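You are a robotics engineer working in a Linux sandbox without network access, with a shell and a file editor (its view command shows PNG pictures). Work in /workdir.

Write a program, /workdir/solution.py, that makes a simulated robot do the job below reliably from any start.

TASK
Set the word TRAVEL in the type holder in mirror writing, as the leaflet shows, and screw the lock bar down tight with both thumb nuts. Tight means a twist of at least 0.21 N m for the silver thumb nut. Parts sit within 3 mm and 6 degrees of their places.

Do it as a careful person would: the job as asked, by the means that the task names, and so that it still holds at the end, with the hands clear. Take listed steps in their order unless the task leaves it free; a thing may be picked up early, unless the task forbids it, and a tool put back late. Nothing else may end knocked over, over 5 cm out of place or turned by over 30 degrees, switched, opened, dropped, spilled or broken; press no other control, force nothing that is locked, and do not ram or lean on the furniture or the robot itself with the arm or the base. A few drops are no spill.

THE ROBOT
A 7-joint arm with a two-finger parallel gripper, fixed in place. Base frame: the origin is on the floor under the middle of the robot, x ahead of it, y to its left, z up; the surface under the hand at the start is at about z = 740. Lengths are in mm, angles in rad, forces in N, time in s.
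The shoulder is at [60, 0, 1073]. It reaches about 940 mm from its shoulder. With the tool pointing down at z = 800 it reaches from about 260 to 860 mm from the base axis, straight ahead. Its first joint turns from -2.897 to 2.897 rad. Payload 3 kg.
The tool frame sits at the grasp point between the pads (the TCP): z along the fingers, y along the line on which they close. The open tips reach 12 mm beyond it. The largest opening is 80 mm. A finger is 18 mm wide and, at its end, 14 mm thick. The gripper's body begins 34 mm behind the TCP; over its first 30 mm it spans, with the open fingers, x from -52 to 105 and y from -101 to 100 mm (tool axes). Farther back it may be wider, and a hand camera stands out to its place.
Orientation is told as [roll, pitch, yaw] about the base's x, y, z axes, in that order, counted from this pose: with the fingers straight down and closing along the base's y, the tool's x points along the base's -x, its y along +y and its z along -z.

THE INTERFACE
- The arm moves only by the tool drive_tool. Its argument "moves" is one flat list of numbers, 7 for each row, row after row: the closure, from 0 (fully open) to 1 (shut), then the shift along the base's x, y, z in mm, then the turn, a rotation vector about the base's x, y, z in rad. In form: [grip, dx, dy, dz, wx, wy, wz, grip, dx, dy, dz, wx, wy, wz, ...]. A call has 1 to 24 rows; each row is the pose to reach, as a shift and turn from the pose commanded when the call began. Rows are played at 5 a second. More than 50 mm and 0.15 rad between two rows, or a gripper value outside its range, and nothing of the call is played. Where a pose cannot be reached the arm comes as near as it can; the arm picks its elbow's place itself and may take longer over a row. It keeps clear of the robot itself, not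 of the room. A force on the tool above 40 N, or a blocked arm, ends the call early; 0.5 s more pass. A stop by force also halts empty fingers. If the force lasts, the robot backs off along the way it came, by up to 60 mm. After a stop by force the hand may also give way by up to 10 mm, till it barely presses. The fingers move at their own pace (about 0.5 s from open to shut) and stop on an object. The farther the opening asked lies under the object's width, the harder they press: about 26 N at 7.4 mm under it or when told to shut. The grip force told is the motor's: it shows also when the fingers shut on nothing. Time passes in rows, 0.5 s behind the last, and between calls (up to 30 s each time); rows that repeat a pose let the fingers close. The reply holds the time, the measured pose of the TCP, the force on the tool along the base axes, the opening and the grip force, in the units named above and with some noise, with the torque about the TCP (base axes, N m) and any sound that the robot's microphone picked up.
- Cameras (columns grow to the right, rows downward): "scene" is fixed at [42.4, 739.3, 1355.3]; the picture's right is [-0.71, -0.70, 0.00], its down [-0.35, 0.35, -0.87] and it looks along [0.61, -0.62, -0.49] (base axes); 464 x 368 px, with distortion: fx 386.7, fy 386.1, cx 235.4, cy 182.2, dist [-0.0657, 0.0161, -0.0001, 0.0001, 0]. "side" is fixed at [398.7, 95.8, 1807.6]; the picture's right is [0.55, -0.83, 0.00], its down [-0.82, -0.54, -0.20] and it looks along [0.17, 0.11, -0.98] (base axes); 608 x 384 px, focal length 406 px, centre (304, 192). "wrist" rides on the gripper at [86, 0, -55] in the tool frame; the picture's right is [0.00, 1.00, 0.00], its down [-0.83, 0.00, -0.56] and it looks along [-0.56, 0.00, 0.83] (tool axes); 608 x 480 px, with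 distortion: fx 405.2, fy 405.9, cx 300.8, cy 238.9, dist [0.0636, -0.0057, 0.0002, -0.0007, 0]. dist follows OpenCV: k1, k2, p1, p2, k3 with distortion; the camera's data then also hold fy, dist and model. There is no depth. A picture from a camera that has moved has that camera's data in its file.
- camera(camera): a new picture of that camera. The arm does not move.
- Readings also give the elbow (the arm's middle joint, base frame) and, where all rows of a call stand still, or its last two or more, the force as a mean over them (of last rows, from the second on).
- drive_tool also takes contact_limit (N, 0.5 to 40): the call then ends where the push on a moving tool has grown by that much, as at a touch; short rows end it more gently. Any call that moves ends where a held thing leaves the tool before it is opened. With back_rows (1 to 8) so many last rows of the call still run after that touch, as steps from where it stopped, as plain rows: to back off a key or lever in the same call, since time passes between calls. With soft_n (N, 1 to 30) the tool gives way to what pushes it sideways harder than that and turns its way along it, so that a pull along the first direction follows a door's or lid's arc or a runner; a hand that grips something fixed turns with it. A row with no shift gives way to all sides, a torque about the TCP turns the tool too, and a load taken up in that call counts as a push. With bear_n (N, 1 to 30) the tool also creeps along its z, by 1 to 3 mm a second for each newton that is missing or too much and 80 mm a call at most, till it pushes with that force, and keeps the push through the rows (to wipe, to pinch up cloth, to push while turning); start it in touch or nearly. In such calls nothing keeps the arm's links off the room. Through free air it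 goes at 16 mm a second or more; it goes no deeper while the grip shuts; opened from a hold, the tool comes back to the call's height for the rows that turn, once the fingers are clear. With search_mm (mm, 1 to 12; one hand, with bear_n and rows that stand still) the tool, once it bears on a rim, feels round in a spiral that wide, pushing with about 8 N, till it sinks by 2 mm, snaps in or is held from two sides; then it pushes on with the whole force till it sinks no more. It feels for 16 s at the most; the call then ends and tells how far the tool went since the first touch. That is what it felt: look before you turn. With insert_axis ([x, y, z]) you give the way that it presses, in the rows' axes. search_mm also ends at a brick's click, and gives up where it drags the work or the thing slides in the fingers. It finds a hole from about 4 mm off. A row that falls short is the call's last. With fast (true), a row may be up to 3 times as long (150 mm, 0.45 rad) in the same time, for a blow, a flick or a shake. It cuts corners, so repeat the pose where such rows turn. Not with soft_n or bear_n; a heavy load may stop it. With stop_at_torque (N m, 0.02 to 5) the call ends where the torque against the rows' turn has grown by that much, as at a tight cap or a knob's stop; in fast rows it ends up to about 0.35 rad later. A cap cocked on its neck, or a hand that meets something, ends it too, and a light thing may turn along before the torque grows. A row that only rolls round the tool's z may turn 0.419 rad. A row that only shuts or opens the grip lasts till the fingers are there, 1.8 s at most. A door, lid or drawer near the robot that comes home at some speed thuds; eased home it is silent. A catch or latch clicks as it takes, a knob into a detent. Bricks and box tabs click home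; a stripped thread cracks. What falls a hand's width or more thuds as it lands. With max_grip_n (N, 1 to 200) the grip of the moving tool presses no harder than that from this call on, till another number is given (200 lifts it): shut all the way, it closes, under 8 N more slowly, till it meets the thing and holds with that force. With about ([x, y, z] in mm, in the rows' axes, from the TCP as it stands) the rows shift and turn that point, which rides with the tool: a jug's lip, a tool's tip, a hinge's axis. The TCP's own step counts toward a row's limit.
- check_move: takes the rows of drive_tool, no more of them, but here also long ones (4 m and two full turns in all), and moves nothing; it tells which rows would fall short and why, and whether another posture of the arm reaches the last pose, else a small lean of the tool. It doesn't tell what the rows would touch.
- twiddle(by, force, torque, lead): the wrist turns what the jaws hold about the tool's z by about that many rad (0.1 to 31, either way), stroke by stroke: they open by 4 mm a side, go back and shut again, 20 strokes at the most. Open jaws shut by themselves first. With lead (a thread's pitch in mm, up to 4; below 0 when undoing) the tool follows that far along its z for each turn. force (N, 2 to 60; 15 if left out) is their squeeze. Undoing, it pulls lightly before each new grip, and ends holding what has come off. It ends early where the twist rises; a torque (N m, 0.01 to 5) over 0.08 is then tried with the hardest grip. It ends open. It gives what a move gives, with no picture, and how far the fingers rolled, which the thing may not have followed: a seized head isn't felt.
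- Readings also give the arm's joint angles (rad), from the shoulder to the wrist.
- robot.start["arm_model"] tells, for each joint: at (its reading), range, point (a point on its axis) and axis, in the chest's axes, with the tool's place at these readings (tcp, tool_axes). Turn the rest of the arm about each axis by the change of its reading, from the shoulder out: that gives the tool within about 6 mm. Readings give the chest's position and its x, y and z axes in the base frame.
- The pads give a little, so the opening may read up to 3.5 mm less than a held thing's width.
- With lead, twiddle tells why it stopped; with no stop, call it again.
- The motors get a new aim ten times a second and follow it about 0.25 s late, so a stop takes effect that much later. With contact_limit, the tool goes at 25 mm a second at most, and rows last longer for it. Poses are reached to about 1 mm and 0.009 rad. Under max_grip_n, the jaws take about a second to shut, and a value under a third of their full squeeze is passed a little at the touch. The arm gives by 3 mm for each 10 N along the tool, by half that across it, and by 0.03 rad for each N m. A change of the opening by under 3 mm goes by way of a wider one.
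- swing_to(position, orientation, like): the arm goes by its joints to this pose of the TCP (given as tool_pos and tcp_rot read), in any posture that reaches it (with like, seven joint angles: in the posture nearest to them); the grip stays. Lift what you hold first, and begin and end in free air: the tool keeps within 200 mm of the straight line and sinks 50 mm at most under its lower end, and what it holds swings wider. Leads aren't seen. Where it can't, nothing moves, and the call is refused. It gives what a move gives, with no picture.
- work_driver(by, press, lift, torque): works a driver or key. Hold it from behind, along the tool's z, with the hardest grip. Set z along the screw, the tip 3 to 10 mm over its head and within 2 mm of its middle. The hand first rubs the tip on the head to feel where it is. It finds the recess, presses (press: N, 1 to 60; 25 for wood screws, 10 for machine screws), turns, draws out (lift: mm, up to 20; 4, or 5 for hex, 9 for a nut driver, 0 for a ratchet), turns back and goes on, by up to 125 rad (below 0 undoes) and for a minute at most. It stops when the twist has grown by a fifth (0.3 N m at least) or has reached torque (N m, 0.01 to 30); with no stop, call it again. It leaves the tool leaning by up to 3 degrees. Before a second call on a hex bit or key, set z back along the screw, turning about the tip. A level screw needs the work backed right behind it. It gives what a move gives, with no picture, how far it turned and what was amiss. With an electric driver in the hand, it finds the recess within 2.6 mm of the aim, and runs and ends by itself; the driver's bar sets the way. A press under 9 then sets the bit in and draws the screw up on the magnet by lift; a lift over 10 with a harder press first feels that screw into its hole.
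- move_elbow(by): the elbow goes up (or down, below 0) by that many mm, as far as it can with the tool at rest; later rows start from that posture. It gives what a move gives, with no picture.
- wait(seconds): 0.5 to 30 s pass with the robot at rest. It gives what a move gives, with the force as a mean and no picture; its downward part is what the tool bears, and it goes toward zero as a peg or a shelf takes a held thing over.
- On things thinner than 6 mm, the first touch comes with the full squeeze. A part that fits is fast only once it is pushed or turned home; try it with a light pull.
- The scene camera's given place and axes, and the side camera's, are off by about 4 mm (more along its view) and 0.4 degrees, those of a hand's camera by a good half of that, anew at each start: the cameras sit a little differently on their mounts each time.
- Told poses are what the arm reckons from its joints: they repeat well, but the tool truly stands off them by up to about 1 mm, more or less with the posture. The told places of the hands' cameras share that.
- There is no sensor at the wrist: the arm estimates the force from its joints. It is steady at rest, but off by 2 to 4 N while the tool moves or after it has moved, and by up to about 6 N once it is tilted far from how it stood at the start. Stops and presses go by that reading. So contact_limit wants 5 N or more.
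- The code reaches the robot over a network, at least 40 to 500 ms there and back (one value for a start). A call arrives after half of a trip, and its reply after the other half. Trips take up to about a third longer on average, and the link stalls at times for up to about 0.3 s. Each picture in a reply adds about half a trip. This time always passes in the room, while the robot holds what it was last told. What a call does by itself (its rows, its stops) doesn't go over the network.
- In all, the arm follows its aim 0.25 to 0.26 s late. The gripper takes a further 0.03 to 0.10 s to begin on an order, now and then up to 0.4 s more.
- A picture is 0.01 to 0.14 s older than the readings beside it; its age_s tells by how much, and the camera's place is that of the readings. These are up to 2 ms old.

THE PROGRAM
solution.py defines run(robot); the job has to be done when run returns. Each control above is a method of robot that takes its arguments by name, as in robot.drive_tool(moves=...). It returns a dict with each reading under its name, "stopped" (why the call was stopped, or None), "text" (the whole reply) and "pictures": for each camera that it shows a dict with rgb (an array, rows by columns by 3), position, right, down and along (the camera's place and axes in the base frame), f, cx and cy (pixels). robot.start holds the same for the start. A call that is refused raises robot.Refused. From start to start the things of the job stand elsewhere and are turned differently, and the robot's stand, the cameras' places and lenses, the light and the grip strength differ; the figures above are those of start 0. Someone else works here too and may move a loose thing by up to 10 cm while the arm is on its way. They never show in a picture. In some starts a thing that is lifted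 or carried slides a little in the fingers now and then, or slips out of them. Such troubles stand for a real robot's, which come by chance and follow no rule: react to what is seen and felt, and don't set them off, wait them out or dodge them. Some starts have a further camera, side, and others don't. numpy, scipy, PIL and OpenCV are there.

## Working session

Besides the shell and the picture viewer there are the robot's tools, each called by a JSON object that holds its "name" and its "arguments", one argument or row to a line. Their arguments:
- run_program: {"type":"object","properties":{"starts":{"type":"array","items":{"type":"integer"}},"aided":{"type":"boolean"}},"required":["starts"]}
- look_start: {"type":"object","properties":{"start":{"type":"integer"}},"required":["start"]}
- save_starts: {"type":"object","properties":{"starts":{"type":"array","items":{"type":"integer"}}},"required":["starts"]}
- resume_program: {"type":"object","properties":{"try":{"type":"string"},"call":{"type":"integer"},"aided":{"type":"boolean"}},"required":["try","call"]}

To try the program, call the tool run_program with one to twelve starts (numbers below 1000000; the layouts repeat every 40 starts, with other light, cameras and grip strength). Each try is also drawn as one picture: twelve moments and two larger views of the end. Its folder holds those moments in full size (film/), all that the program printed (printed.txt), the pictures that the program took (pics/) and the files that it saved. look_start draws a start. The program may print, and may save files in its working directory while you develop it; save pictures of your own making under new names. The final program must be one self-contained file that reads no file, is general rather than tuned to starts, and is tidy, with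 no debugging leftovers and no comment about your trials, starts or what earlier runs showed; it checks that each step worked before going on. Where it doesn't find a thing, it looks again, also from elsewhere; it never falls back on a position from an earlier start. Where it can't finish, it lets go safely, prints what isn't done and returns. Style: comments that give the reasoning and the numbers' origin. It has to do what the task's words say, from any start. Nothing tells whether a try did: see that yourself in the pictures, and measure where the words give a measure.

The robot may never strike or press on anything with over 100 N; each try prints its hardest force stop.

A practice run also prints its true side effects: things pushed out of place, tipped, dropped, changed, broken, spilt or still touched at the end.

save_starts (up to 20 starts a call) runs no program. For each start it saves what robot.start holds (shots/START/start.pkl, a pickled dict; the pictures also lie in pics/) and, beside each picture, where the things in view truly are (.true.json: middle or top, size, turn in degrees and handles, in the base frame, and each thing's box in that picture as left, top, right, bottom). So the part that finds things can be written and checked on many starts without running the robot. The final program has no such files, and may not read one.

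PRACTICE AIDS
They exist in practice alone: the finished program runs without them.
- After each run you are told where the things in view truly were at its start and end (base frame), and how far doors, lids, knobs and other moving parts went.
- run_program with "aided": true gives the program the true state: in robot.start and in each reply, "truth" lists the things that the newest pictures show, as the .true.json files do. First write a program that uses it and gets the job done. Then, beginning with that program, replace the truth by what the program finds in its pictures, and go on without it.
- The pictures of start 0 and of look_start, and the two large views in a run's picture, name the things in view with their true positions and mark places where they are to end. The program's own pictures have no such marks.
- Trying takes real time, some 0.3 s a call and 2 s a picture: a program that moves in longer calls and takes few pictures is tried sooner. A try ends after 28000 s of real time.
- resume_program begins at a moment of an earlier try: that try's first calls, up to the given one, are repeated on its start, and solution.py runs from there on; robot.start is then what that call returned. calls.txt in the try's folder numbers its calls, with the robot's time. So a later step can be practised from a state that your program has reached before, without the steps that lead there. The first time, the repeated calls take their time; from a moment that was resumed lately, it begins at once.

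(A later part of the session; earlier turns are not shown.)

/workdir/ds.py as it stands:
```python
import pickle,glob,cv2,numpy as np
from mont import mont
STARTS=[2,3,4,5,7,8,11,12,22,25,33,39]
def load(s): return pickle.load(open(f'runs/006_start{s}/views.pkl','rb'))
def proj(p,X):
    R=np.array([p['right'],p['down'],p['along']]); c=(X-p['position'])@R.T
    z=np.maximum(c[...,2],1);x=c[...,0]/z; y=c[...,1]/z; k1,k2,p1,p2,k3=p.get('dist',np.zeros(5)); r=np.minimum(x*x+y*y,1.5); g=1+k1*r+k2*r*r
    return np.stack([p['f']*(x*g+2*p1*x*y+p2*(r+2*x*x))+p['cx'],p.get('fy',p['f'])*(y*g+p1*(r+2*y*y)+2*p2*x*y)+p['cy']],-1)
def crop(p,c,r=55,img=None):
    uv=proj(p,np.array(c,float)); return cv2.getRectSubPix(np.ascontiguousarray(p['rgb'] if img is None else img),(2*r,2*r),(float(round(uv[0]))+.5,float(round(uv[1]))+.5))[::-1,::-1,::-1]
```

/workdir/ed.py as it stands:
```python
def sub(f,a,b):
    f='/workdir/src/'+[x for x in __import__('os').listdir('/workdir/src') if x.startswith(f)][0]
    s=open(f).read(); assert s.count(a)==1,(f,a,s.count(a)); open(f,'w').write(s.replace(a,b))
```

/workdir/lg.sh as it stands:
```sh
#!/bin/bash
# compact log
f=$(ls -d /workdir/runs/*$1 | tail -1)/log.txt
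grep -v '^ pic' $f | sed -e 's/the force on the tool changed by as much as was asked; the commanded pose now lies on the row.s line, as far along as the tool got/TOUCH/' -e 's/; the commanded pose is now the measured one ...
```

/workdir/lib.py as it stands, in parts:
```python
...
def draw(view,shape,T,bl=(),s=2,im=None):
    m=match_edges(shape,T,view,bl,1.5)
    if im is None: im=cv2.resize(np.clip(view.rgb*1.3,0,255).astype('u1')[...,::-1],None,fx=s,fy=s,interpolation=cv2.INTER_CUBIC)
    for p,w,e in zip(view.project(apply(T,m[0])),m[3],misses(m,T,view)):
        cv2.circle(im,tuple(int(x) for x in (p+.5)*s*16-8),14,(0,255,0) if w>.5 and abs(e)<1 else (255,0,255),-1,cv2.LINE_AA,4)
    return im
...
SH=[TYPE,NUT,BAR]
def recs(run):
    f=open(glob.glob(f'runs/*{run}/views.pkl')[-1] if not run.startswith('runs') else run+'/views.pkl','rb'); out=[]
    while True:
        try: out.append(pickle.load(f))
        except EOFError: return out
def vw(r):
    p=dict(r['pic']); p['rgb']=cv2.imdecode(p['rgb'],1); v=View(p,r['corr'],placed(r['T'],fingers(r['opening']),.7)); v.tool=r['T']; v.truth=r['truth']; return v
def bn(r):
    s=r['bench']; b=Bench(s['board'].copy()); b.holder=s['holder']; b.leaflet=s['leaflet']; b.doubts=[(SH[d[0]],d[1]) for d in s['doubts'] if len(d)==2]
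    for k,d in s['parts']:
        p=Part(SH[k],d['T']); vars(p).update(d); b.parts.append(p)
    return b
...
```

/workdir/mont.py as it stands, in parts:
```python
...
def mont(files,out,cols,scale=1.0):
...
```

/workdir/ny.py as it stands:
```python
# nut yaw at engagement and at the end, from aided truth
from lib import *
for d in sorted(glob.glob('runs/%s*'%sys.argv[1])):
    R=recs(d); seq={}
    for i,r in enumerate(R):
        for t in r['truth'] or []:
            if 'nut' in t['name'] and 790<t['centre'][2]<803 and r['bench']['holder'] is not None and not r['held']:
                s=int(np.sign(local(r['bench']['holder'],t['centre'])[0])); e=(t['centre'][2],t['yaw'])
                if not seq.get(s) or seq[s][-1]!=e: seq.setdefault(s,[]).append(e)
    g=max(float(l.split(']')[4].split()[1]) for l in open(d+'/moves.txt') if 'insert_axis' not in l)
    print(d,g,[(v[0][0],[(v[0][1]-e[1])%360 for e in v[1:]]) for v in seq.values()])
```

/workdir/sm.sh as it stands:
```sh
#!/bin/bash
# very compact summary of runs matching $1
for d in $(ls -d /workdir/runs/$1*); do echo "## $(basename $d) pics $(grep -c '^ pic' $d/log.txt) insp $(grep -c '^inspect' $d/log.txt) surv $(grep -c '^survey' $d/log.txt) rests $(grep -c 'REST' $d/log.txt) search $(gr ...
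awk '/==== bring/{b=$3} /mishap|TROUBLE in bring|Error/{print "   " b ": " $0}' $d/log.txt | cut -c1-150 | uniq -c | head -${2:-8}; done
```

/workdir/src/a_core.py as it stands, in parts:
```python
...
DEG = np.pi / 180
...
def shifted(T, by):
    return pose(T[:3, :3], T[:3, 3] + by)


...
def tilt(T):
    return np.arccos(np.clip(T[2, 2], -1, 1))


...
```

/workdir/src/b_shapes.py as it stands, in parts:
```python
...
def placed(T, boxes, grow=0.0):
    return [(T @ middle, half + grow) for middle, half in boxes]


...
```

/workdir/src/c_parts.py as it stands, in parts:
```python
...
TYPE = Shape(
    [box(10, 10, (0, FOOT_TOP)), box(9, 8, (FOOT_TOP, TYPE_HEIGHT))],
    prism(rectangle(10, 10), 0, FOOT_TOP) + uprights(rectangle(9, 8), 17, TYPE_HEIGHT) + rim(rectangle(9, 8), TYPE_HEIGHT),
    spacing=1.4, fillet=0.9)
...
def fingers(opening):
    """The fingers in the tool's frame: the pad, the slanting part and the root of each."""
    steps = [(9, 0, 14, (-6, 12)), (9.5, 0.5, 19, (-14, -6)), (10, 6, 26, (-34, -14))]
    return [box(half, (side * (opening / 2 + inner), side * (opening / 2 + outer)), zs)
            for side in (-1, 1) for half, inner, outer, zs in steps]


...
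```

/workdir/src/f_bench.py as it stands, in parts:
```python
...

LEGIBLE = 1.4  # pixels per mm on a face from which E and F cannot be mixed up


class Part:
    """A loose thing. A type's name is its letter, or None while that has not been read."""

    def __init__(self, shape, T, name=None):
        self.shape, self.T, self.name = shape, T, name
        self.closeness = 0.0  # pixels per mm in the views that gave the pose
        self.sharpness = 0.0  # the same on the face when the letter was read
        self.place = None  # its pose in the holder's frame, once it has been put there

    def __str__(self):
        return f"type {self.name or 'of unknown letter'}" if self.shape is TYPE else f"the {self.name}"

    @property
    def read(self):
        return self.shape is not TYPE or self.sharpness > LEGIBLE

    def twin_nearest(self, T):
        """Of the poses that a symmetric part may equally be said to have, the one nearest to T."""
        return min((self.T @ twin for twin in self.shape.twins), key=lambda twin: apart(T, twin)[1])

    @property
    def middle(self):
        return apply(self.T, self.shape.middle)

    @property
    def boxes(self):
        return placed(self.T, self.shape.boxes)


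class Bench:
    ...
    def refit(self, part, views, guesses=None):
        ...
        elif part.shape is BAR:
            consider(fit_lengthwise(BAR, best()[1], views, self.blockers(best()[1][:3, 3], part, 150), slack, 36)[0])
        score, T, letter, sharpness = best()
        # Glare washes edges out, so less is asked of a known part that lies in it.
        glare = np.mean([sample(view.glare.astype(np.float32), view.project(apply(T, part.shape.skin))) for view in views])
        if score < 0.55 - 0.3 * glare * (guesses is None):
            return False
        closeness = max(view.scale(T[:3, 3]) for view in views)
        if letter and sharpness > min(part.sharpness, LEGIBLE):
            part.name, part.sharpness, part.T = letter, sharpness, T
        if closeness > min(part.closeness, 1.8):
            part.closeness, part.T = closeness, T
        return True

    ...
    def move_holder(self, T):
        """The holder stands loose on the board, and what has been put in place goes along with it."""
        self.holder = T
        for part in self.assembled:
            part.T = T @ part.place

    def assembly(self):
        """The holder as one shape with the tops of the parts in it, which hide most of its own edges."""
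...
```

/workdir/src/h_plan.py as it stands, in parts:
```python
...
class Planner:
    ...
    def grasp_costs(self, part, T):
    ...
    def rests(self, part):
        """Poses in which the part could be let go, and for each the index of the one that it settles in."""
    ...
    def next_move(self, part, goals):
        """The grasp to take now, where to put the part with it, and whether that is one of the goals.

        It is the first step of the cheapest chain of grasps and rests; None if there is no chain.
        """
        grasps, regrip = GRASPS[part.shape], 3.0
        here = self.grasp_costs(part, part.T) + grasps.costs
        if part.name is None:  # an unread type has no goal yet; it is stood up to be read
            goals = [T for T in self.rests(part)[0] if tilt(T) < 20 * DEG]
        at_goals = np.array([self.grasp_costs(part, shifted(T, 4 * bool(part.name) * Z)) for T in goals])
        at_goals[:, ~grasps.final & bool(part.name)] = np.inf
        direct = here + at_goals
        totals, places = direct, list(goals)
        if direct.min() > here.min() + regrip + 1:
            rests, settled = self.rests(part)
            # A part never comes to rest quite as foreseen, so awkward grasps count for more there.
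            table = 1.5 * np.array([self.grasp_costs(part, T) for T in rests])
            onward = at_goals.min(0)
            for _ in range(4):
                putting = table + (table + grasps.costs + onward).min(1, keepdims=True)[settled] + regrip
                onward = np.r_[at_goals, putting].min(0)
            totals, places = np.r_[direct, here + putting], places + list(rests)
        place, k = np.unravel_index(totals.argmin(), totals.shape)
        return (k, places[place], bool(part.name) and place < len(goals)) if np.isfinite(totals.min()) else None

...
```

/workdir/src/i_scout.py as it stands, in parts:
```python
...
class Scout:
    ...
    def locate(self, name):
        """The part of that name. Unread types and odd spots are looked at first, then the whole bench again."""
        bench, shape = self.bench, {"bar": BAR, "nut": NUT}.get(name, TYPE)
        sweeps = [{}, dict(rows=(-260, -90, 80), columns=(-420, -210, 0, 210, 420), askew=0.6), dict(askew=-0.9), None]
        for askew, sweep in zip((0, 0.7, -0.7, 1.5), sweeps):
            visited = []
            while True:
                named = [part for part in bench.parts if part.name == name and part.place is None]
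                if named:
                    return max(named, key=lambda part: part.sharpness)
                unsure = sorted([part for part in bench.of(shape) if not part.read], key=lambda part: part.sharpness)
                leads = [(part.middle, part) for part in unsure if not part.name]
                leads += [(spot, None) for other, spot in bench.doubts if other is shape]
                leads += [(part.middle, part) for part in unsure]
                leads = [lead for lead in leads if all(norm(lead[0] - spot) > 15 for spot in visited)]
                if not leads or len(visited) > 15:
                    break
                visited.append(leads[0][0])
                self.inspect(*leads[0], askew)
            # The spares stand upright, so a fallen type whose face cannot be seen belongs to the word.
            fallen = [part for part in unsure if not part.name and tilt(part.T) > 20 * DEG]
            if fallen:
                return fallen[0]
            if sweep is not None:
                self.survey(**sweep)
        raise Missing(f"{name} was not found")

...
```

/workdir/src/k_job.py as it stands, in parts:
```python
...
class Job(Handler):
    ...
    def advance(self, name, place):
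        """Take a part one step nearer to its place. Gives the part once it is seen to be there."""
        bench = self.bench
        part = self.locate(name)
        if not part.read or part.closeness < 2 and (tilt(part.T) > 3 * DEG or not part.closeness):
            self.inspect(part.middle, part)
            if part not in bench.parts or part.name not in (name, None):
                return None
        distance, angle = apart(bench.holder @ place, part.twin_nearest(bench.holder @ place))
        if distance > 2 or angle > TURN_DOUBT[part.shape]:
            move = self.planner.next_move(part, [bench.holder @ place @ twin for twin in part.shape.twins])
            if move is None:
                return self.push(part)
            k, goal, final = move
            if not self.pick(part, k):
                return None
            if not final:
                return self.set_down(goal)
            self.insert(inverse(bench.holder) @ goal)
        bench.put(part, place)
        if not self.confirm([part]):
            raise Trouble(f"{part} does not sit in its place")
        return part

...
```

```bash
cd /workdir && cat > q.py <<'EOF'
from ed import sub
sub('f_','''    def twin_nearest(self''','''    @property
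    def fallen(self):
        return self.shape is TYPE and tilt(self.T) > FALLEN

    def twin_nearest(self''')
sub('f_','''cannot be mixed up
''','''cannot be mixed up
FALLEN = 20 * DEG  # a type that leans more than this does not right itself
''')
sub('f_','''        if letter and sharpness > min(part.sharpness, LEGIBLE):
''','''        if tilt(T) > FALLEN:  # such a face is seen only at a slant, so its letter is no more than a hint
            sharpness = min(sharpness, LEGIBLE)
        if letter and sharpness >= min(part.sharpness, LEGIBLE):
''')
sub('h_','''        It is the first step of the cheapest chain of grasps and rests; None if there is no chain.
''','''        It is the first step of the cheapest chain of grasps and rests; None if there is no chain.
        With no goals, the part is to be stood up on a free spot.
''')
sub('h_','''        if part.name is None:  # an unread type has no goal yet; it is stood up to be read
            goals = [T for T in self.rests(part)[0] if tilt(T) < 20 * DEG]
        at_goals = np.array([self.grasp_costs(part, shifted(T, 4 * bool(part.name) * Z)) for T in goals])
        at_goals[:, ~grasps.final & bool(part.name)] = np.inf
        direct = here + at_goals
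        totals, places = direct, list(goals)
''','''        places = goals or [T for T in self.rests(part)[0] if tilt(T) < FALLEN]
        at_goals = np.array([self.grasp_costs(part, shifted(T, 4 * bool(goals) * Z)) for T in places])
        at_goals[:, ~grasps.final & bool(goals)] = np.inf
        totals = direct = here + at_goals
''')
sub('h_','bool(part.name) and place < len(goals)','place < len(goals)')
sub('i_','''            # The spares stand upright, so a fallen type whose face cannot be seen belongs to the word.
            fallen = [part for part in unsure if not part.name and tilt(part.T) > 20 * DEG]
            if fallen:
                return fallen[0]
''','''            # The spares stand upright, so a fallen type belongs to the word and may be stood up to be read.
            fallen = [part for part in bench.parts if part.fallen]
            if fallen:
                return min(fallen, key=lambda part: part.sharpness)
''')
sub('k_','''            if part not in bench.parts or part.name not in (name, None):
''','''            if part not in bench.parts or not (part.name == name or part.fallen):
''')
sub('k_','''            move = self.planner.next_move(part, [bench.holder @ place @ twin for twin in part.shape.twins])
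''','''            goals = [] if part.fallen else [bench.holder @ place @ twin for twin in part.shape.twins]
            move = self.planner.next_move(part, goals)
''')
EOF
python3 q.py; ./lg.sh 029_start8 200 | grep -B22 -A3 'does not go in' | cut -c1-170; ./lg.sh 029_start22 200 | grep -B4 -A3 'mishap'
```

```text
 update [37] 1.7s ['bar@[775.5 20.4 764.3] t0 y-90 s0.0'] [] doubts [('N', 876, -31, 754), ('N', 879, -104, 754), ('N', 881, -140, 754), ('N', 883, -178, 754), ('N', 632,
hold [-0.098 -0.906 -0.202 -0.002 0.002 -0.002] 0.71 opening 33.3
holder [ 0.729 0.081 0.393 -0. 0. -0.002] 0.87
 off [ 0.01 -0.987 0.608 -0.002 0.002 -0.003]
 #203 drive_tool {'contact_limit': 5} | stopped in row 5: TOUCH | time: 357.6 ; tool_pos: [665.6, 19.0, 815.5] ; ft_force: [0.2, 1.7, 0.7] ; torque: [-0.12, 0.4, -0.09] ;
 down [ 0.075 -0.994 -22.392 -0.002 0.002 -0.003]
 #204 drive_tool {'bear_n': 8, 'search_mm': 3, 'insert_axis': [0, 0, -1]} | stopped in row 5: it sank and bears again, or is held from two sides | time: 363.4 ; tool_pos:
 search [-1.989 -0.686 -0.29 -0.002 0.002 -0.001]
holder [-0.34 0.428 0.28 -0. 0. 0.001] 0.85
 in_place the bar [-1.144 0.465 -0.659 -0. 0.004 -0.001] 0.98 
==== bring nut
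plan 0.3s nut@[721.5 297.3 756.7] t0 y64 s0.0 k 96 final at [ 0. 0. 14.5] lean 0->0 cost 1.1 [645.264 0.788 -0.692]
 update [40] 0.1s ['nut@[721.3 297.9 756.9] t0 y63 s0.0'] [] doubts [('N', 876, -31, 754), ('N', 879, -104, 754), ('N', 881, -140, 754), ('N', 883, -178, 754), ('N', 632,
hold [ 0.304 0.508 -0.328 0.001 -0.001 -0. ] 0.81 opening 27.3
holder [-0.25 -0.52 -0.466 0. -0. -0.002] 0.65
holder [-0.648 -0.675 -0.142 0. 0. -0.002] 0.85
hold [ 0.372 0.05 -0.05 0.001 -0.001 -0. ] 0.85 opening 27.3
holder [ 0.403 0.168 -0.296 -0. -0. 0. ] 0.64
holder [ 0.198 0.023 -0.114 0. 0. -0. ] 0.84
hold [ 0.33 0.087 0.213 0.001 -0. -0. ] 0.85 opening 27.3
holder [ 0.1 0.146 -0.375 -0. -0. -0. ] 0.66
holder [ 0.072 0.148 0.214 -0. -0. -0. ] 0.84
mishap: the nut does not go in
hold [-0.766 -0.859 -0.718 0.001 0.001 0. ] 0.74 opening 27.3
 update [47] 0.0s [] [] doubts [('N', 876, -31, 754), ('N', 879, -104, 754), ('N', 881, -140, 754), ('N', 883, -178, 754), ('N', 632, -308, 764), ('N', 793, 95, 764)]
 update [48, 49] 4.5s [] [] doubts [('N', 879, -104, 754), ('N', 881, -140, 754), ('N', 883, -178, 754), ('N', 632, -308, 764)]
inspect
 update [16, 17] 0.6s ['R@[620.5 6. 767.6] t0 y56 s2.2', 'nut@[ 665.2 -105.2 756. ] t0 y35 s0.0'] [] doubts []
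plan 0.0s R@[620.5 6. 767.6] t0 y56 s2.2 k 215 final at [ 0. 0. 31.5] lean 22->22 cost 0.3 [529.592 0.808 -0.852]
 update [18] 0.1s ['R@[620.4 5.6 768. ] t0 y57 s2.8'] [] doubts []
mishap: the grip on type R failed
 update [19, 20] 0.6s ['R@[620.3 6.2 767.4] t0 y56 s1.5'] [] doubts []
plan 0.0s R@[620.3 6.2 767.4] t0 y56 s1.5 k 201 final at [ 0. 0. 31.5] lean 7->7 cost 0.1 [494.858 0.556 -0.922]
 update [21] 0.1s ['R@[620.1 5.9 767.8] t0 y57 s2.6'] [] doubts []
```

```bash
cd /workdir && n=$(grep '^ pic 18 ' runs/029_start22/log.txt | sed 's/.*#//'); awk -v n=$n '$1>=n && $1<=n+9' runs/029_start22/moves.txt | awk -F'[][]' '{print $1, $2,"|", $6,"|", $9}' | sed -e 's/drive_tool//' -e 's/,//g'; cat runs/02[89]_*/log.txt | grep '^holder' | awk '{print int($NF*20)/20}' | sort -n | uniq -c | tr '\n' ';'; cat > q2.py <<'EOF'
from lib import *
R=recs('029_start8'); ims=[]
for i in (41,37):
    r=R[i]; v=vw(r); b=bn(r)
    if r['held']: v.fingers=placed(r['T'],fingers(r['opening']),2.)+placed(r['T']@r['held'][2],SH[r['held'][0]].boxes,1.2)
    ims.append(draw(v,b.assembly(),b.holder,(),1)[::-1,::-1])
cv2.imwrite('v/a.png',np.hstack(ims)); print(b.leaflet)
EOF
python3 q2.py
```

```text
73  {} 164.2  620.0 6.3 830.8 | -0.2 -0.5 0.5 |  30.0 0.1 
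74  {'contact_limit': 10} 165.9  620.6 5.6 810.4 | 0.7 -0.5 -0.3 |  30.0 0.0 
75  {'contact_limit': 7} 167.7  620.9 5.3 791.1 | 1.9 -1.1 1.3 |  30.0 0.1 
76  {'contact_limit': 7} 169.4  620.5 5.1 779.9 | 0.1 -0.1 0.8 |  30.0 0.0 
77  {} 171.0  620.7 5.3 780.2 | 0.5 -0.1 0.8 |  19.2 30.9 
78 wait {'seconds': 0.5} 172.6  620.6 5.3 780.2 | 0.1 0.0 0.9 |  19.2 31.3 
79  {'max_grip_n': 200} 174.4  620.6 5.2 780.2 | -0.3 -0.5 0.3 |  25.2 0.1 
80  {} 176.7  619.8 5.9 848.8 | 0.6 -0.3 -1.1 |  25.2 0.0 
81  {} 181.8  586.4 37.8 894.0 | 0.8 -0.1 -0.1 |  25.2 0.0 
      1 0.35;      3 0.6;      3 0.65;      4 0.7;      3 0.75;     37 0.8;    101 0.85;    202 0.9;     95 0.95;     26 1;[[  0.05   0.45  -0.89 874.49]
 [ -1.     0.02  -0.04  10.01]
 [  0.     0.89   0.45 739.88]
 [  0.     0.     0.     1.  ]]
```

View /workdir/v/a.png

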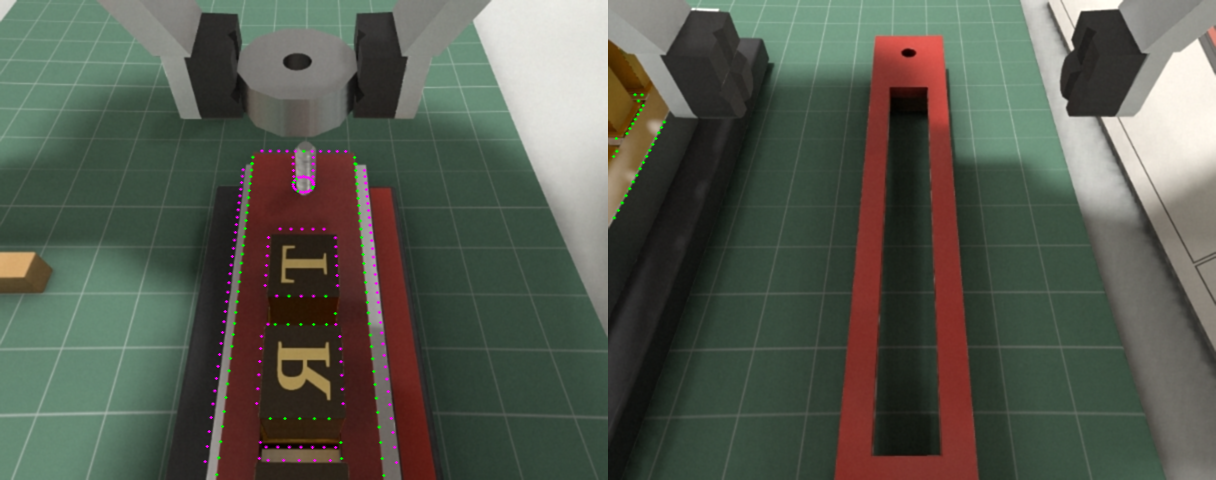

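```bash
cd /workdir && cat > q.py <<'EOF'
from ed import sub
sub('f_','''        if agreement > 0.7:
            self.move_holder(T)
        return agreement > 0.7''','''        if agreement > 0.58:
            self.move_holder(T)
        return agreement > 0.58''')
sub('h_','((0, 31.5, 0), (4, 31.5, 0.8), (7.5, 32, 1.5), (10, 33, 2),','((0, 32.5, 0), (4, 32.5, 0.8), (7.5, 32.5, 1.5), (10, 33, 2),')
EOF
python3 q.py; ./build.sh dev
```

```text
2103 solution.py
```

{"name": "run_program", "arguments": {
  "starts": [4,12,16,17,18,32,33,34,35],
  "aided": true
}}

```text
start 4: the program ran to its end; ended at 1565 s after 899 calls; force stops 0; side effects: none; picture: runs/030_start4/film.png
truly, at the start (base frame, mm): brass letter v type middle [531.0, 205.0, 750.0], turned -20.0 degrees; brass letter e type middle [812.0, 288.0, 769.0], turned 138.0 degrees; brass letter t type middle [733.0, 105.0, 769.0], turned -177.0 degrees; brass letter a type middle [576.0, 99.0, 769.0], turned 112.0 degrees; brass letter l type middle [652.0, -361.0, 750.0], turned 89.0 degrees; brass letter r type middle [605.0, -309.0, 769.0], turned 61.0 degrees; lock bar middle [775.0, 20.0, 765.0], turned -90.0 degrees; silver thumb nut middle [558.0, 11.0, 752.0], turned 144.0 degrees; silver thumb nut middle [652.0, -283.0, 757.0], turned 9.0 degrees; type holder middle [665.0, 20.0, 776.0], turned -90.0 degrees; green project board middle [705.0, 20.0, 751.0], turned -90.0 degrees; brass letter f type middle [705.0, -170.0, 769.0], turned -90.0 degrees; brass letter k type middle [635.0, 270.0, 769.0], turned -90.0 degrees
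truly, at the end (base frame, mm): brass letter v type middle [664.0, 32.0, 783.0], turned -89.0 degrees; brass letter e type middle [664.0, 57.0, 783.0], turned -90.0 degrees; brass letter t type middle [664.0, -42.0, 783.0], turned -90.0 degrees; brass letter a type middle [664.0, 7.0, 783.0], turned -90.0 degrees; brass letter l type middle [664.0, 81.0, 783.0], turned -90.0 degrees; brass letter r type middle [664.0, -17.0, 783.0], turned -90.0 degrees; lock bar middle [664.0, 19.0, 783.0], turned 90.0 degrees; silver thumb nut middle [664.0, 120.0, 793.0], turned 178.0 degrees; silver thumb nut middle [664.0, -80.0, 793.0], turned -125.0 degrees; type holder middle [664.0, 20.0, 776.0], turned -90.0 degrees; green project board middle [706.0, 20.0, 751.0], turned -90.0 degrees; brass letter f type middle [706.0, -170.0, 769.0], turned -90.0 degrees; brass letter k type middle [636.0, 270.0, 769.0], turned -90.0 degrees; journal title leaflet middle [975.0, 43.0, 873.0], turned -88.0 degrees
A thumb nut is down on the bar and bears a twist of 0.28 N m.
A thumb nut is down on the bar and bears a twist of 0.28 N m.
TRAVEL is set, and both thumb nuts hold the lock bar down tight.

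start 12: the program ran to its end; ended at 1152 s after 768 calls; force stops 0; side effects: none; picture: runs/030_start12/film.png
truly, at the start (base frame, mm): brass letter v type middle [649.0, 172.0, 769.0], turned -59.0 degrees; brass letter e type middle [625.0, 0.0, 769.0], turned -54.0 degrees; brass letter t type middle [736.0, 348.0, 769.0], turned 47.0 degrees; brass letter a type middle [822.0, -101.0, 769.0], turned 104.0 degrees; brass letter l type middle [590.0, -43.0, 759.0], turned 166.0 degrees; brass letter r type middle [689.0, -255.0, 769.0], turned -121.0 degrees; lock bar middle [825.0, 70.0, 765.0], turned -90.0 degrees; silver thumb nut middle [588.0, 141.0, 747.0], turned 119.0 degrees; silver thumb nut middle [619.0, 74.0, 757.0], turned -156.0 degrees
truly, at the end (base frame, mm): brass letter v type middle [715.0, 82.0, 783.0], turned -90.0 degrees; brass letter e type middle [715.0, 106.0, 783.0], turned -90.0 degrees; brass letter t type middle [715.0, 9.0, 783.0], turned -90.0 degrees; brass letter a type middle [716.0, 58.0, 783.0], turned -90.0 degrees; brass letter l type middle [716.0, 131.0, 783.0], turned -90.0 degrees; brass letter r type middle [716.0, 33.0, 783.0], turned -90.0 degrees; lock bar middle [715.0, 69.0, 783.0], turned -90.0 degrees; silver thumb nut middle [716.0, 170.0, 793.0], turned -5.0 degrees; silver thumb nut middle [715.0, -30.0, 793.0], turned 35.0 degrees; type holder middle [715.0, 70.0, 776.0], turned -90.0 degrees; green project board middle [756.0, 70.0, 751.0], turned -90.0 degrees; brass letter f type middle [756.0, -120.0, 769.0], turned -90.0 degrees; brass letter k type middle [686.0, 320.0, 769.0], turned -90.0 degrees; journal title leaflet middle [1026.0, 57.0, 873.0], turned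 -89.0 degrees
A thumb nut is down on the bar and bears a twist of 0.28 N m.
A thumb nut is down on the bar and bears a twist of 0.28 N m.
TRAVEL is set, and both thumb nuts hold the lock bar down tight.

start 16: the program ran to its end; ended at 1232 s after 789 calls; force stops 0; side effects: none; picture: runs/030_start16/film.png
truly, at the start (base frame, mm): brass letter v type middle [679.0, 194.0, 769.0], turned -174.0 degrees; brass letter e type middle [681.0, 409.0, 769.0], turned -26.0 degrees; brass letter t type middle [579.0, 350.0, 769.0], turned 12.0 degrees; brass letter a type middle [736.0, -116.0, 769.0], turned 122.0 degrees; brass letter l type middle [794.0, 11.0, 769.0], turned -119.0 degrees; brass letter r type middle [516.0, 218.0, 769.0], turned 71.0 degrees; lock bar middle [725.0, 170.0, 765.0], turned -90.0 degrees; silver thumb nut middle [764.0, 328.0, 757.0], turned 178.0 degrees; silver thumb nut middle [683.0, -169.0, 757.0], turned 109.0 degrees; brass letter k type middle [585.0, 420.0, 769.0], turned -90.0 degrees
truly, at the end (base frame, mm): brass letter v type middle [616.0, 183.0, 783.0], turned -90.0 degrees; brass letter e type middle [616.0, 207.0, 783.0], turned -90.0 degrees; brass letter t type middle [616.0, 109.0, 783.0], turned -90.0 degrees; brass letter a type middle [616.0, 158.0, 783.0], turned -90.0 degrees; brass letter l type middle [616.0, 231.0, 783.0], turned -90.0 degrees; brass letter r type middle [616.0, 134.0, 783.0], turned -90.0 degrees; lock bar middle [616.0, 170.0, 783.0], turned -90.0 degrees; silver thumb nut middle [616.0, 70.0, 793.0], turned 71.0 degrees; silver thumb nut middle [616.0, 270.0, 793.0], turned 9.0 degrees; type holder middle [616.0, 170.0, 776.0], turned -90.0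 degrees; green project board middle [656.0, 170.0, 751.0], turned -90.0 degrees; brass letter f type middle [656.0, -20.0, 769.0], turned -90.0 degrees; brass letter k type middle [586.0, 420.0, 769.0], turned -90.0 degrees; journal title leaflet middle [922.0, 170.0, 873.0], turned -91.0 degrees
A thumb nut is down on the bar and bears a twist of 0.28 N m.
A thumb nut is down on the bar and bears a twist of 0.25 N m.
TRAVEL is set, and both thumb nuts hold the lock bar down tight.

start 17: the program ran to its end; ended at 883 s after 366 calls; force stops 0; side effects: none; picture: runs/030_start17/film.png
truly, at the start (base frame, mm): brass letter v type middle [818.0, 164.0, 769.0], turned -156.0 degrees; brass letter e type middle [813.0, 339.0, 769.0], turned -88.0 degrees; brass letter t type middle [831.0, 86.0, 769.0], turned -89.0 degrees; brass letter a type middle [844.0, -149.0, 769.0], turned -3.0 degrees; brass letter l type middle [572.0, -117.0, 769.0], turned -131.0 degrees; brass letter r type middle [796.0, -168.0, 769.0], turned 130.0 degrees; lock bar middle [775.0, 70.0, 765.0], turned -90.0 degrees; silver thumb nut middle [844.0, -43.0, 757.0], turned -11.0 degrees; silver thumb nut middle [582.0, 64.0, 757.0], turned -120.0 degrees; type holder middle [665.0, 70.0, 776.0], turned -90.0 degrees; green project board middle [705.0, 70.0, 751.0], turned -90.0 degrees; brass letter f type middle [705.0, -120.0, 769.0], turned -90.0 degrees; brass letter k type middle [635.0, 320.0, 769.0], turned -90.0 degrees
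truly, at the end (base frame, mm): brass letter v type middle [737.0, 40.0, 760.0], turned 131.0 degrees; brass letter e type middle [813.0, 339.0, 769.0], turned -88.0 degrees; brass letter t type middle [665.0, 9.0, 783.0], turned -90.0 degrees; brass letter a type middle [665.0, 57.0, 783.0], turned -90.0 degrees; brass letter l type middle [572.0, -117.0, 769.0], turned -131.0 degrees; brass letter r type middle [665.0, 33.0, 783.0], turned -90.0 degrees; lock bar middle [775.0, 70.0, 765.0], turned -90.0 degrees; silver thumb nut middle [844.0, -43.0, 757.0], turned -11.0 degrees; silver thumb nut middle [582.0, 64.0, 757.0], turned -121.0 degrees; type holder middle [665.0, 70.0, 776.0], turned -90.0 degrees; green project board middle [705.0, 70.0, 751.0], turned -90.0 degrees; brass letter f type middle [705.0, -120.0, 769.0], turned -90.0 degrees; journal title leaflet middle [976.0, 77.0, 873.0], turned -92.0 degrees; brass letter k type middle [635.0, 320.0, 769.0], turned -90.0 degrees
Stopped, since there is no way to grip type V. Not done: type V, type E, type L, the lock bar, 2 of the thumb nuts.

start 18: the program ran to its end; ended at 1374 s after 825 calls; force stops 0; side effects: none; picture: runs/030_start18/film.png
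truly, at the start (base frame, mm): brass letter v type middle [597.0, 214.0, 769.0], turned 0.0 degrees; brass letter e type middle [780.0, 440.0, 769.0], turned -80.0 degrees; brass letter t type middle [722.0, 408.0, 769.0], turned 152.0 degrees; brass letter a type middle [809.0, -46.0, 769.0], turned 98.0 degrees; brass letter l type middle [631.0, -186.0, 769.0], turned 97.0 degrees; brass letter r type middle [552.0, -75.0, 759.0], turned -170.0 degrees; lock bar middle [775.0, 120.0, 765.0], turned -90.0 degrees; silver thumb nut middle [823.0, 357.0, 757.0], turned 110.0 degrees; silver thumb nut middle [805.0, -109.0, 757.0], turned 127.0 degrees; brass letter k type middle [635.0, 370.0, 769.0], turned -90.0 degrees
truly, at the end (base frame, mm): brass letter v type middle [663.0, 132.0, 783.0], turned -90.0 degrees; brass letter e type middle [663.0, 156.0, 783.0], turned -90.0 degrees; brass letter t type middle [664.0, 59.0, 783.0], turned -90.0 degrees; brass letter a type middle [664.0, 107.0, 783.0], turned -90.0 degrees; brass letter l type middle [663.0, 180.0, 783.0], turned -90.0 degrees; brass letter r type middle [664.0, 83.0, 783.0], turned -90.0 degrees; lock bar middle [663.0, 119.0, 783.0], turned -90.0 degrees; silver thumb nut middle [664.0, 220.0, 793.0], turned 81.0 degrees; silver thumb nut middle [664.0, 20.0, 793.0], turned -64.0 degrees; type holder middle [664.0, 120.0, 776.0], turned -90.0 degrees; green project board middle [705.0, 120.0, 751.0], turned -90.0 degrees; brass letter f type middle [705.0, -70.0, 769.0], turned -90.0 degrees; brass letter k type middle [635.0, 370.0, 769.0], turned -90.0 degrees; journal title leaflet middle [971.0, 70.0, 873.0], turned -87.0 degrees
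A thumb nut is down on the bar and bears a twist of 0.28 N m.
A thumb nut is down on the bar and bears a twist of 0.28 N m.
TRAVEL is set, and both thumb nuts hold the lock bar down tight.

start 32: the program ran to its end; ended at 683 s after 346 calls; force stops 0; side effects: none; picture: runs/030_start32/film.png
truly, at the start (base frame, mm): brass letter v type middle [528.0, 63.0, 750.0], turned 176.0 degrees; brass letter e type middle [748.0, 504.0, 769.0], turned -83.0 degrees; brass letter t type middle [840.0, 321.0, 769.0], turned 36.0 degrees; brass letter a type middle [823.0, 58.0, 769.0], turned -58.0 degrees; brass letter l type middle [615.0, -44.0, 769.0], turned 61.0 degrees; brass letter r type middle [766.0, -94.0, 769.0], turned 7.0 degrees; lock bar middle [775.0, 170.0, 765.0], turned -90.0 degrees; silver thumb nut middle [552.0, 246.0, 749.0], turned -138.0 degrees; silver thumb nut middle [577.0, 131.0, 757.0], turned -125.0 degrees; type holder middle [665.0, 170.0, 776.0], turned -90.0 degrees; green project board middle [705.0, 170.0, 751.0], turned -90.0 degrees; brass letter f type middle [705.0, -20.0, 769.0], turned -90.0 degrees
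truly, at the end (base frame, mm): brass letter v type middle [665.0, 182.0, 783.0], turned -90.0 degrees; brass letter e type middle [665.0, 207.0, 783.0], turned -90.0 degrees; brass letter t type middle [665.0, 109.0, 783.0], turned -90.0 degrees; brass letter a type middle [665.0, 158.0, 783.0], turned -90.0 degrees; brass letter l type middle [665.0, 232.0, 783.0], turned -90.0 degrees; brass letter r type middle [665.0, 133.0, 783.0], turned -90.0 degrees; lock bar middle [665.0, 169.0, 798.0], turned -90.0 degrees; silver thumb nut middle [552.0, 246.0, 749.0], turned -138.0 degrees; silver thumb nut middle [577.0, 131.0, 757.0], turned -125.0 degrees; brass letter f type middle [705.0, -20.0, 769.0], turned -90.0 degrees; type holder middle [665.0, 170.0, 776.0], turned -90.0 degrees; green project board middle [705.0, 170.0, 751.0], turned -90.0 degrees; journal title leaflet middle [977.0, 133.0, 873.0], turned -90.0 degrees
Stopped, since the type holder was not found. Not done: 2 of the thumb nuts.

start 33: the program ran to its end; ended at 581 s after 301 calls; force stops 0; side effects: none; picture: runs/030_start33/film.png
truly, at the start (base frame, mm): brass letter v type middle [775.0, 316.0, 769.0], turned -174.0 degrees; brass letter e type middle [697.0, 388.0, 769.0], turned 62.0 degrees; brass letter t type middle [535.0, 251.0, 769.0], turned -71.0 degrees; brass letter a type middle [600.0, -259.0, 750.0], turned -80.0 degrees; brass letter l type middle [702.0, -188.0, 769.0], turned 162.0 degrees; brass letter r type middle [540.0, -133.0, 769.0], turned -164.0 degrees; lock bar middle [725.0, 120.0, 765.0], turned -90.0 degrees; silver thumb nut middle [780.0, 405.0, 757.0], turned 35.0 degrees; silver thumb nut middle [489.0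, 57.0, 747.0], turned -148.0 degrees; brass letter k type middle [585.0, 370.0, 769.0], turned -90.0 degrees; type holder middle [615.0, 120.0, 776.0], turned -90.0 degrees; green project board middle [655.0, 120.0, 751.0], turned -90.0 degrees
truly, at the end (base frame, mm): brass letter v type middle [615.0, 132.0, 783.0], turned -90.0 degrees; brass letter e type middle [615.0, 157.0, 783.0], turned -90.0 degrees; brass letter t type middle [615.0, 59.0, 783.0], turned -90.0 degrees; brass letter a type middle [615.0, 108.0, 783.0], turned -90.0 degrees; brass letter l type middle [615.0, 182.0, 783.0], turned -90.0 degrees; brass letter r type middle [615.0, 84.0, 783.0], turned -90.0 degrees; lock bar middle [615.0, 120.0, 798.0], turned -90.0 degrees; silver thumb nut middle [780.0, 405.0, 757.0], turned 35.0 degrees; silver thumb nut middle [489.0, 57.0, 747.0], turned -148.0 degrees; brass letter f type middle [655.0, -70.0, 769.0], turned -90.0 degrees; type holder middle [615.0, 120.0, 776.0], turned -90.0 degrees; green project board middle [655.0, 120.0, 751.0], turned -90.0 degrees; journal title leaflet middle [923.0, 58.0, 873.0], turned -89.0 degrees
Stopped, since the type holder was not found. Not done: 2 of the thumb nuts.

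start 34: the program ran to its end; ended at 1336 s after 785 calls; force stops 0; side effects: none; picture: runs/030_start34/film.png
truly, at the start (base frame, mm): brass letter v type middle [214.0, 675.0, 769.0], turned 10.0 degrees; brass letter e type middle [274.0, 564.0, 759.0], turned 33.0 degrees; brass letter t type middle [354.0, 807.0, 769.0], turned -140.0 degrees; brass letter a type middle [697.0, 444.0, 769.0], turned 141.0 degrees; brass letter l type middle [386.0, 447.0, 759.0], turned -152.0 degrees; brass letter r type middle [506.0, 324.0, 759.0], turned 31.0 degrees; lock bar middle [499.0, 668.0, 765.0], turned -45.0 degrees; silver thumb nut middle [455.0, 647.0, 757.0], turned 36.0 degrees; silver thumb nut middle [641.0, 449.0, 757.0], turned -89.0 degrees
truly, at the end (base frame, mm): brass letter v type middle [412.0, 600.0, 783.0], turned -45.0 degrees; brass letter e type middle [395.0, 617.0, 783.0], turned -45.0 degrees; brass letter t type middle [465.0, 548.0, 783.0], turned -44.0 degrees; brass letter a type middle [430.0, 582.0, 783.0], turned -45.0 degrees; brass letter l type middle [377.0, 634.0, 783.0], turned -45.0 degrees; brass letter r type middle [447.0, 565.0, 783.0], turned -45.0 degrees; lock bar middle [421.0, 590.0, 783.0], turned -45.0 degrees; silver thumb nut middle [492.0, 521.0, 793.0], turned 7.0 degrees; silver thumb nut middle [350.0, 661.0, 793.0], turned -176.0 degrees; type holder middle [421.0, 591.0, 776.0], turned -45.0 degrees; green project board middle [450.0, 620.0, 751.0], turned -45.0 degrees; brass letter f type middle [584.0, 486.0, 769.0], turned -45.0 degrees; brass letter k type middle [224.0, 748.0, 769.0], turned -45.0 degrees; journal title leaflet middle [651.0, 796.0, 873.0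], turned -43.0 degrees
A thumb nut is down on the bar and bears a twist of 0.28 N m.
A thumb nut is down on the bar and bears a twist of 0.28 N m.
TRAVEL is set, and both thumb nuts hold the lock bar down tight.

start 35: the program ran to its end; ended at 1395 s after 854 calls; force stops 0; side effects: none; picture: runs/030_start35/film.png
truly, at the start (base frame, mm): brass letter v type middle [592.0, 381.0, 759.0], turned 23.0 degrees; brass letter e type middle [641.0, 248.0, 769.0], turned -72.0 degrees; brass letter t type middle [639.0, 288.0, 769.0], turned -101.0 degrees; brass letter a type middle [573.0, -102.0, 750.0], turned -81.0 degrees; brass letter l type middle [840.0, -132.0, 769.0], turned 161.0 degrees; brass letter r type middle [784.0, -136.0, 769.0], turned -140.0 degrees; lock bar middle [825.0, 170.0, 765.0], turned -90.0 degrees; silver thumb nut middle [624.0, 149.0, 757.0], turned -173.0 degrees; silver thumb nut middle [872.0, 49.0, 757.0], turned 11.0 degrees; brass letter k type middle [685.0, 420.0, 769.0], turned -90.0 degrees; type holder middle [715.0, 170.0, 776.0], turned -90.0 degrees; green project board middle [755.0, 170.0, 751.0], turned -90.0 degrees
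truly, at the end (base frame, mm): brass letter v type middle [713.0, 182.0, 783.0], turned -91.0 degrees; brass letter e type middle [714.0, 206.0, 783.0], turned -91.0 degrees; brass letter t type middle [712.0, 108.0, 783.0], turned -91.0 degrees; brass letter a type middle [713.0, 158.0, 783.0], turned -91.0 degrees; brass letter l type middle [714.0, 230.0, 783.0], turned -91.0 degrees; brass letter r type middle [713.0, 133.0, 783.0], turned -91.0 degrees; lock bar middle [714.0, 169.0, 783.0], turned -91.0 degrees; silver thumb nut middle [711.0, 69.0, 793.0], turned 22.0 degrees; silver thumb nut middle [715.0, 269.0, 793.0], turned -56.0 degrees; type holder middle [713.0, 169.0, 776.0], turned -91.0 degrees; green project board middle [755.0, 170.0, 751.0], turned -90.0 degrees; brass letter f type middle [755.0, -20.0, 769.0], turned -90.0 degrees; brass letter k type middle [685.0, 420.0, 769.0], turned -90.0 degrees; journal title leaflet middle [1027.0, 166.0, 873.0], turned -89.0 degrees
A thumb nut is down on the bar and bears a twist of 0.28 N m.
A thumb nut is down on the bar and bears a twist of 0.28 N m.
TRAVEL is set, and both thumb nuts hold the lock bar down tight.
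```

```bash
cd /workdir && ./sm.sh 030 | sed 's/the hand did not get there (stopped in row [0-9]*: the held thing left.*/DROP/' && python3 ny.py 030
```

```text
## 030_start12 pics 52 insp 3 surv 1 rests 0 search 2 strokes 83 cpu 44.29
## 030_start16 pics 54 insp 3 surv 1 rests 1 search 3 strokes 84 cpu 55.25
## 030_start17 pics 91 insp 18 surv 1 rests 1 search 0 strokes 0 cpu 187.6
      1    V: mishap: DROP
     15    V: mishap: there is no way to grip type V
      1    V: TROUBLE in bring there is no way to grip type V
## 030_start18 pics 60 insp 5 surv 1 rests 2 search 4 strokes 83 cpu 61.58
## 030_start32 pics 69 insp 10 surv 1 rests 3 search 2 strokes 0 cpu 90.18
      1    bar: TROUBLE in bring the type holder was not found
## 030_start33 pics 61 insp 7 surv 1 rests 1 search 3 strokes 0 cpu 63.84
      1    V: mishap: DROP
      1    bar: TROUBLE in bring the type holder was not found
## 030_start34 pics 56 insp 4 surv 1 rests 1 search 3 strokes 82 cpu 55.23
## 030_start35 pics 69 insp 8 surv 1 rests 3 search 3 strokes 82 cpu 78.40
## 030_start4 pics 77 insp 11 surv 1 rests 5 search 3 strokes 82 cpu 95.03
runs/030_start12 36.7 [(799.0, [70.0]), (799.0, [79.0])]
runs/030_start16 24.1 [(799.0, [71.0]), (799.0, [74.0])]
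runs/030_start17 34.8 []
runs/030_start18 37.6 [(799.0, [72.0]), (799.0, [76.0])]
runs/030_start32 38.8 []
runs/030_start33 38.8 []
runs/030_start34 32.9 [(799.0, [82.0, 81.0]), (799.0, [79.0])]
runs/030_start35 45.9 [(799.0, [75.0]), (799.0, [70.0])]
runs/030_start4 43.7 [(799.0, [81.0, 80.0]), (799.0, [69.0])]
```

```bash
cd /workdir; for s in 32 33; do ./lg.sh 030_start$s 330 | sed -n '/bring bar/,$p' | sed 's/doubts.*//' | head -18; echo; done; cat > q2.py <<'EOF'
from lib import *
A=recs('030_start32'); B=recs('030_start17')
mont([cv2.imdecode(r['pic']['rgb'],1)[::-1,::-1,::-1] for r in (A[-7],A[-6],B[-1],B[-2])],'v/a.png',2,0.9)
EOF
python3 q2.py
```

```text
==== bring bar
plan 0.1s bar@[775. 169.5 765.1] t0 y-90 s0.0 k 1040 final at [ 0. 0. 10.5] lean 0->0 cost 1.6 [653.509 0.826 -1.337]
 update [60] 1.5s ['bar@[775.2 169.5 764.5] t0 y-90 s0.0'] [] 
hold [-0.348 0.625 0.059 -0.001 0.001 0.001] 0.84 opening 33.3
holder [ 0.963 -0.03 0.58 -0. 0. -0.003] 0.87
 off [ 0.215 -0.148 0.451 0.003 0.007 0.001]
 #319 drive_tool {'contact_limit': 5} | stopped in row 7: TOUCH | time: 626.4 ; tool_pos: [666.0, 168.0, 812.0] ; ft_force: [0.6, 0.3, -0.3] ; torque: [0.28, 0.01, -0.04] ; gripper_width: 33.3 ; grasp_force: 37.7
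 down [ 0.065 -0.299 -21.549 0.003 -0.003 -0.001]
 #320 drive_tool {'bear_n': 8, 'search_mm': 3, 'insert_axis': [0, 0, -1]} | stopped in row 5: it sank and bears again, or is held from two sides | time: 629.8 ; tool_pos: [666.2, 168.2, 804.8] ; ft_force: [1.5, -0.6, -1.8] ; mean force: [-0.17, -0.35, 4.63] ; torque: [0.26, 0.05, 0.14] ; gripper_width: 33.3 ; grasp_force: 37.6 ;
 search [ -0.119 -0.482 -14.348 -0.006 -0.045 0.008]
 #321 drive_tool {'contact_limit': 6} | stopped in row 4: TOUCH | time: 631.5 ; tool_pos: [666.2, 168.3, 804.8] ; ft_force: [0.9, -0.7, 0.2] ; torque: [0.23, 0.12, 0.12] ; gripper_width: 33.3 ; grasp_force: 37.7
 on [ -0.219 -0.482 -14.348 -0.006 -0.047 0.006]
holder [-0.211 0.189 -0.354 0. -0. 0. ] 0.53
holder [-0.855 0.207 -0.716 0. -0. 0.003] 0.54
TROUBLE in bring the type holder was not found
END cpu 90.188729549

==== bring bar
plan 0.1s bar@[723.7 120.7 764.9] t0 y-90 s0.0 k 1040 final at [ 0. 0. 10.5] lean 0->0 cost 1.6 [593.891 0.663 -1.39 ]
 update [52] 0.7s ['bar@[723.8 120.3 764.5] t0 y-90 s0.0'] [] 
hold [ 0.027 1.014 0.103 0.002 0.001 -0.002] 0.71 opening 33.4
holder [ 0.167 0.398 0.275 -0. 0. -0.004] 0.87
 off [ 0.241 -0.106 -0.625 0.002 0. 0.004]
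 #274 drive_tool {'contact_limit': 5} | stopped in row 6: TOUCH | time: 523.0 ; tool_pos: [615.3, 119.7, 812.1] ; ft_force: [-1.3, -0.6, 0.1] ; torque: [0.09, -0.1, 0.08] ; gripper_width: 33.4 ; grasp_force: 38.2
 down [ 0.235 -0.446 -21.624 0.001 -0.003 0.003]
 #275 drive_tool {'bear_n': 8, 'search_mm': 3, 'insert_axis': [0, 0, -1]} | stopped in row 5: it sank and bears again, or is held from two sides | time: 526.0 ; tool_pos: [615.4, 119.3, 805.2] ; ft_force: [-2.3, 0.4, 2.3] ; mean force: [-1.85, -0.61, 5.56] ; torque: [-0.07, -0.11, -0.04] ; gripper_width: 33.4 ; grasp_force: 38.0
 search [ 0.637 -0.532 -14.724 -0.007 -0.042 0.002]
 #276 drive_tool {'contact_limit': 6} | stopped in row 4: TOUCH | time: 527.7 ; tool_pos: [615.4, 119.3, 805.2] ; ft_force: [-3.2, 0.2, 1.2] ; torque: [0.02, -0.21, -0.06] ; gripper_width: 33.4 ; grasp_force: 38.1
 on [ 0.637 -0.532 -14.724 -0.007 -0.042 0.002]
holder [-0.344 -0.277 0.101 -0. -0. 0.003] 0.52
holder [-0.311 -0.416 -0.115 -0. -0. 0.002] 0.5
TROUBLE in bring the type holder was not found
END cpu 63.842735939
```

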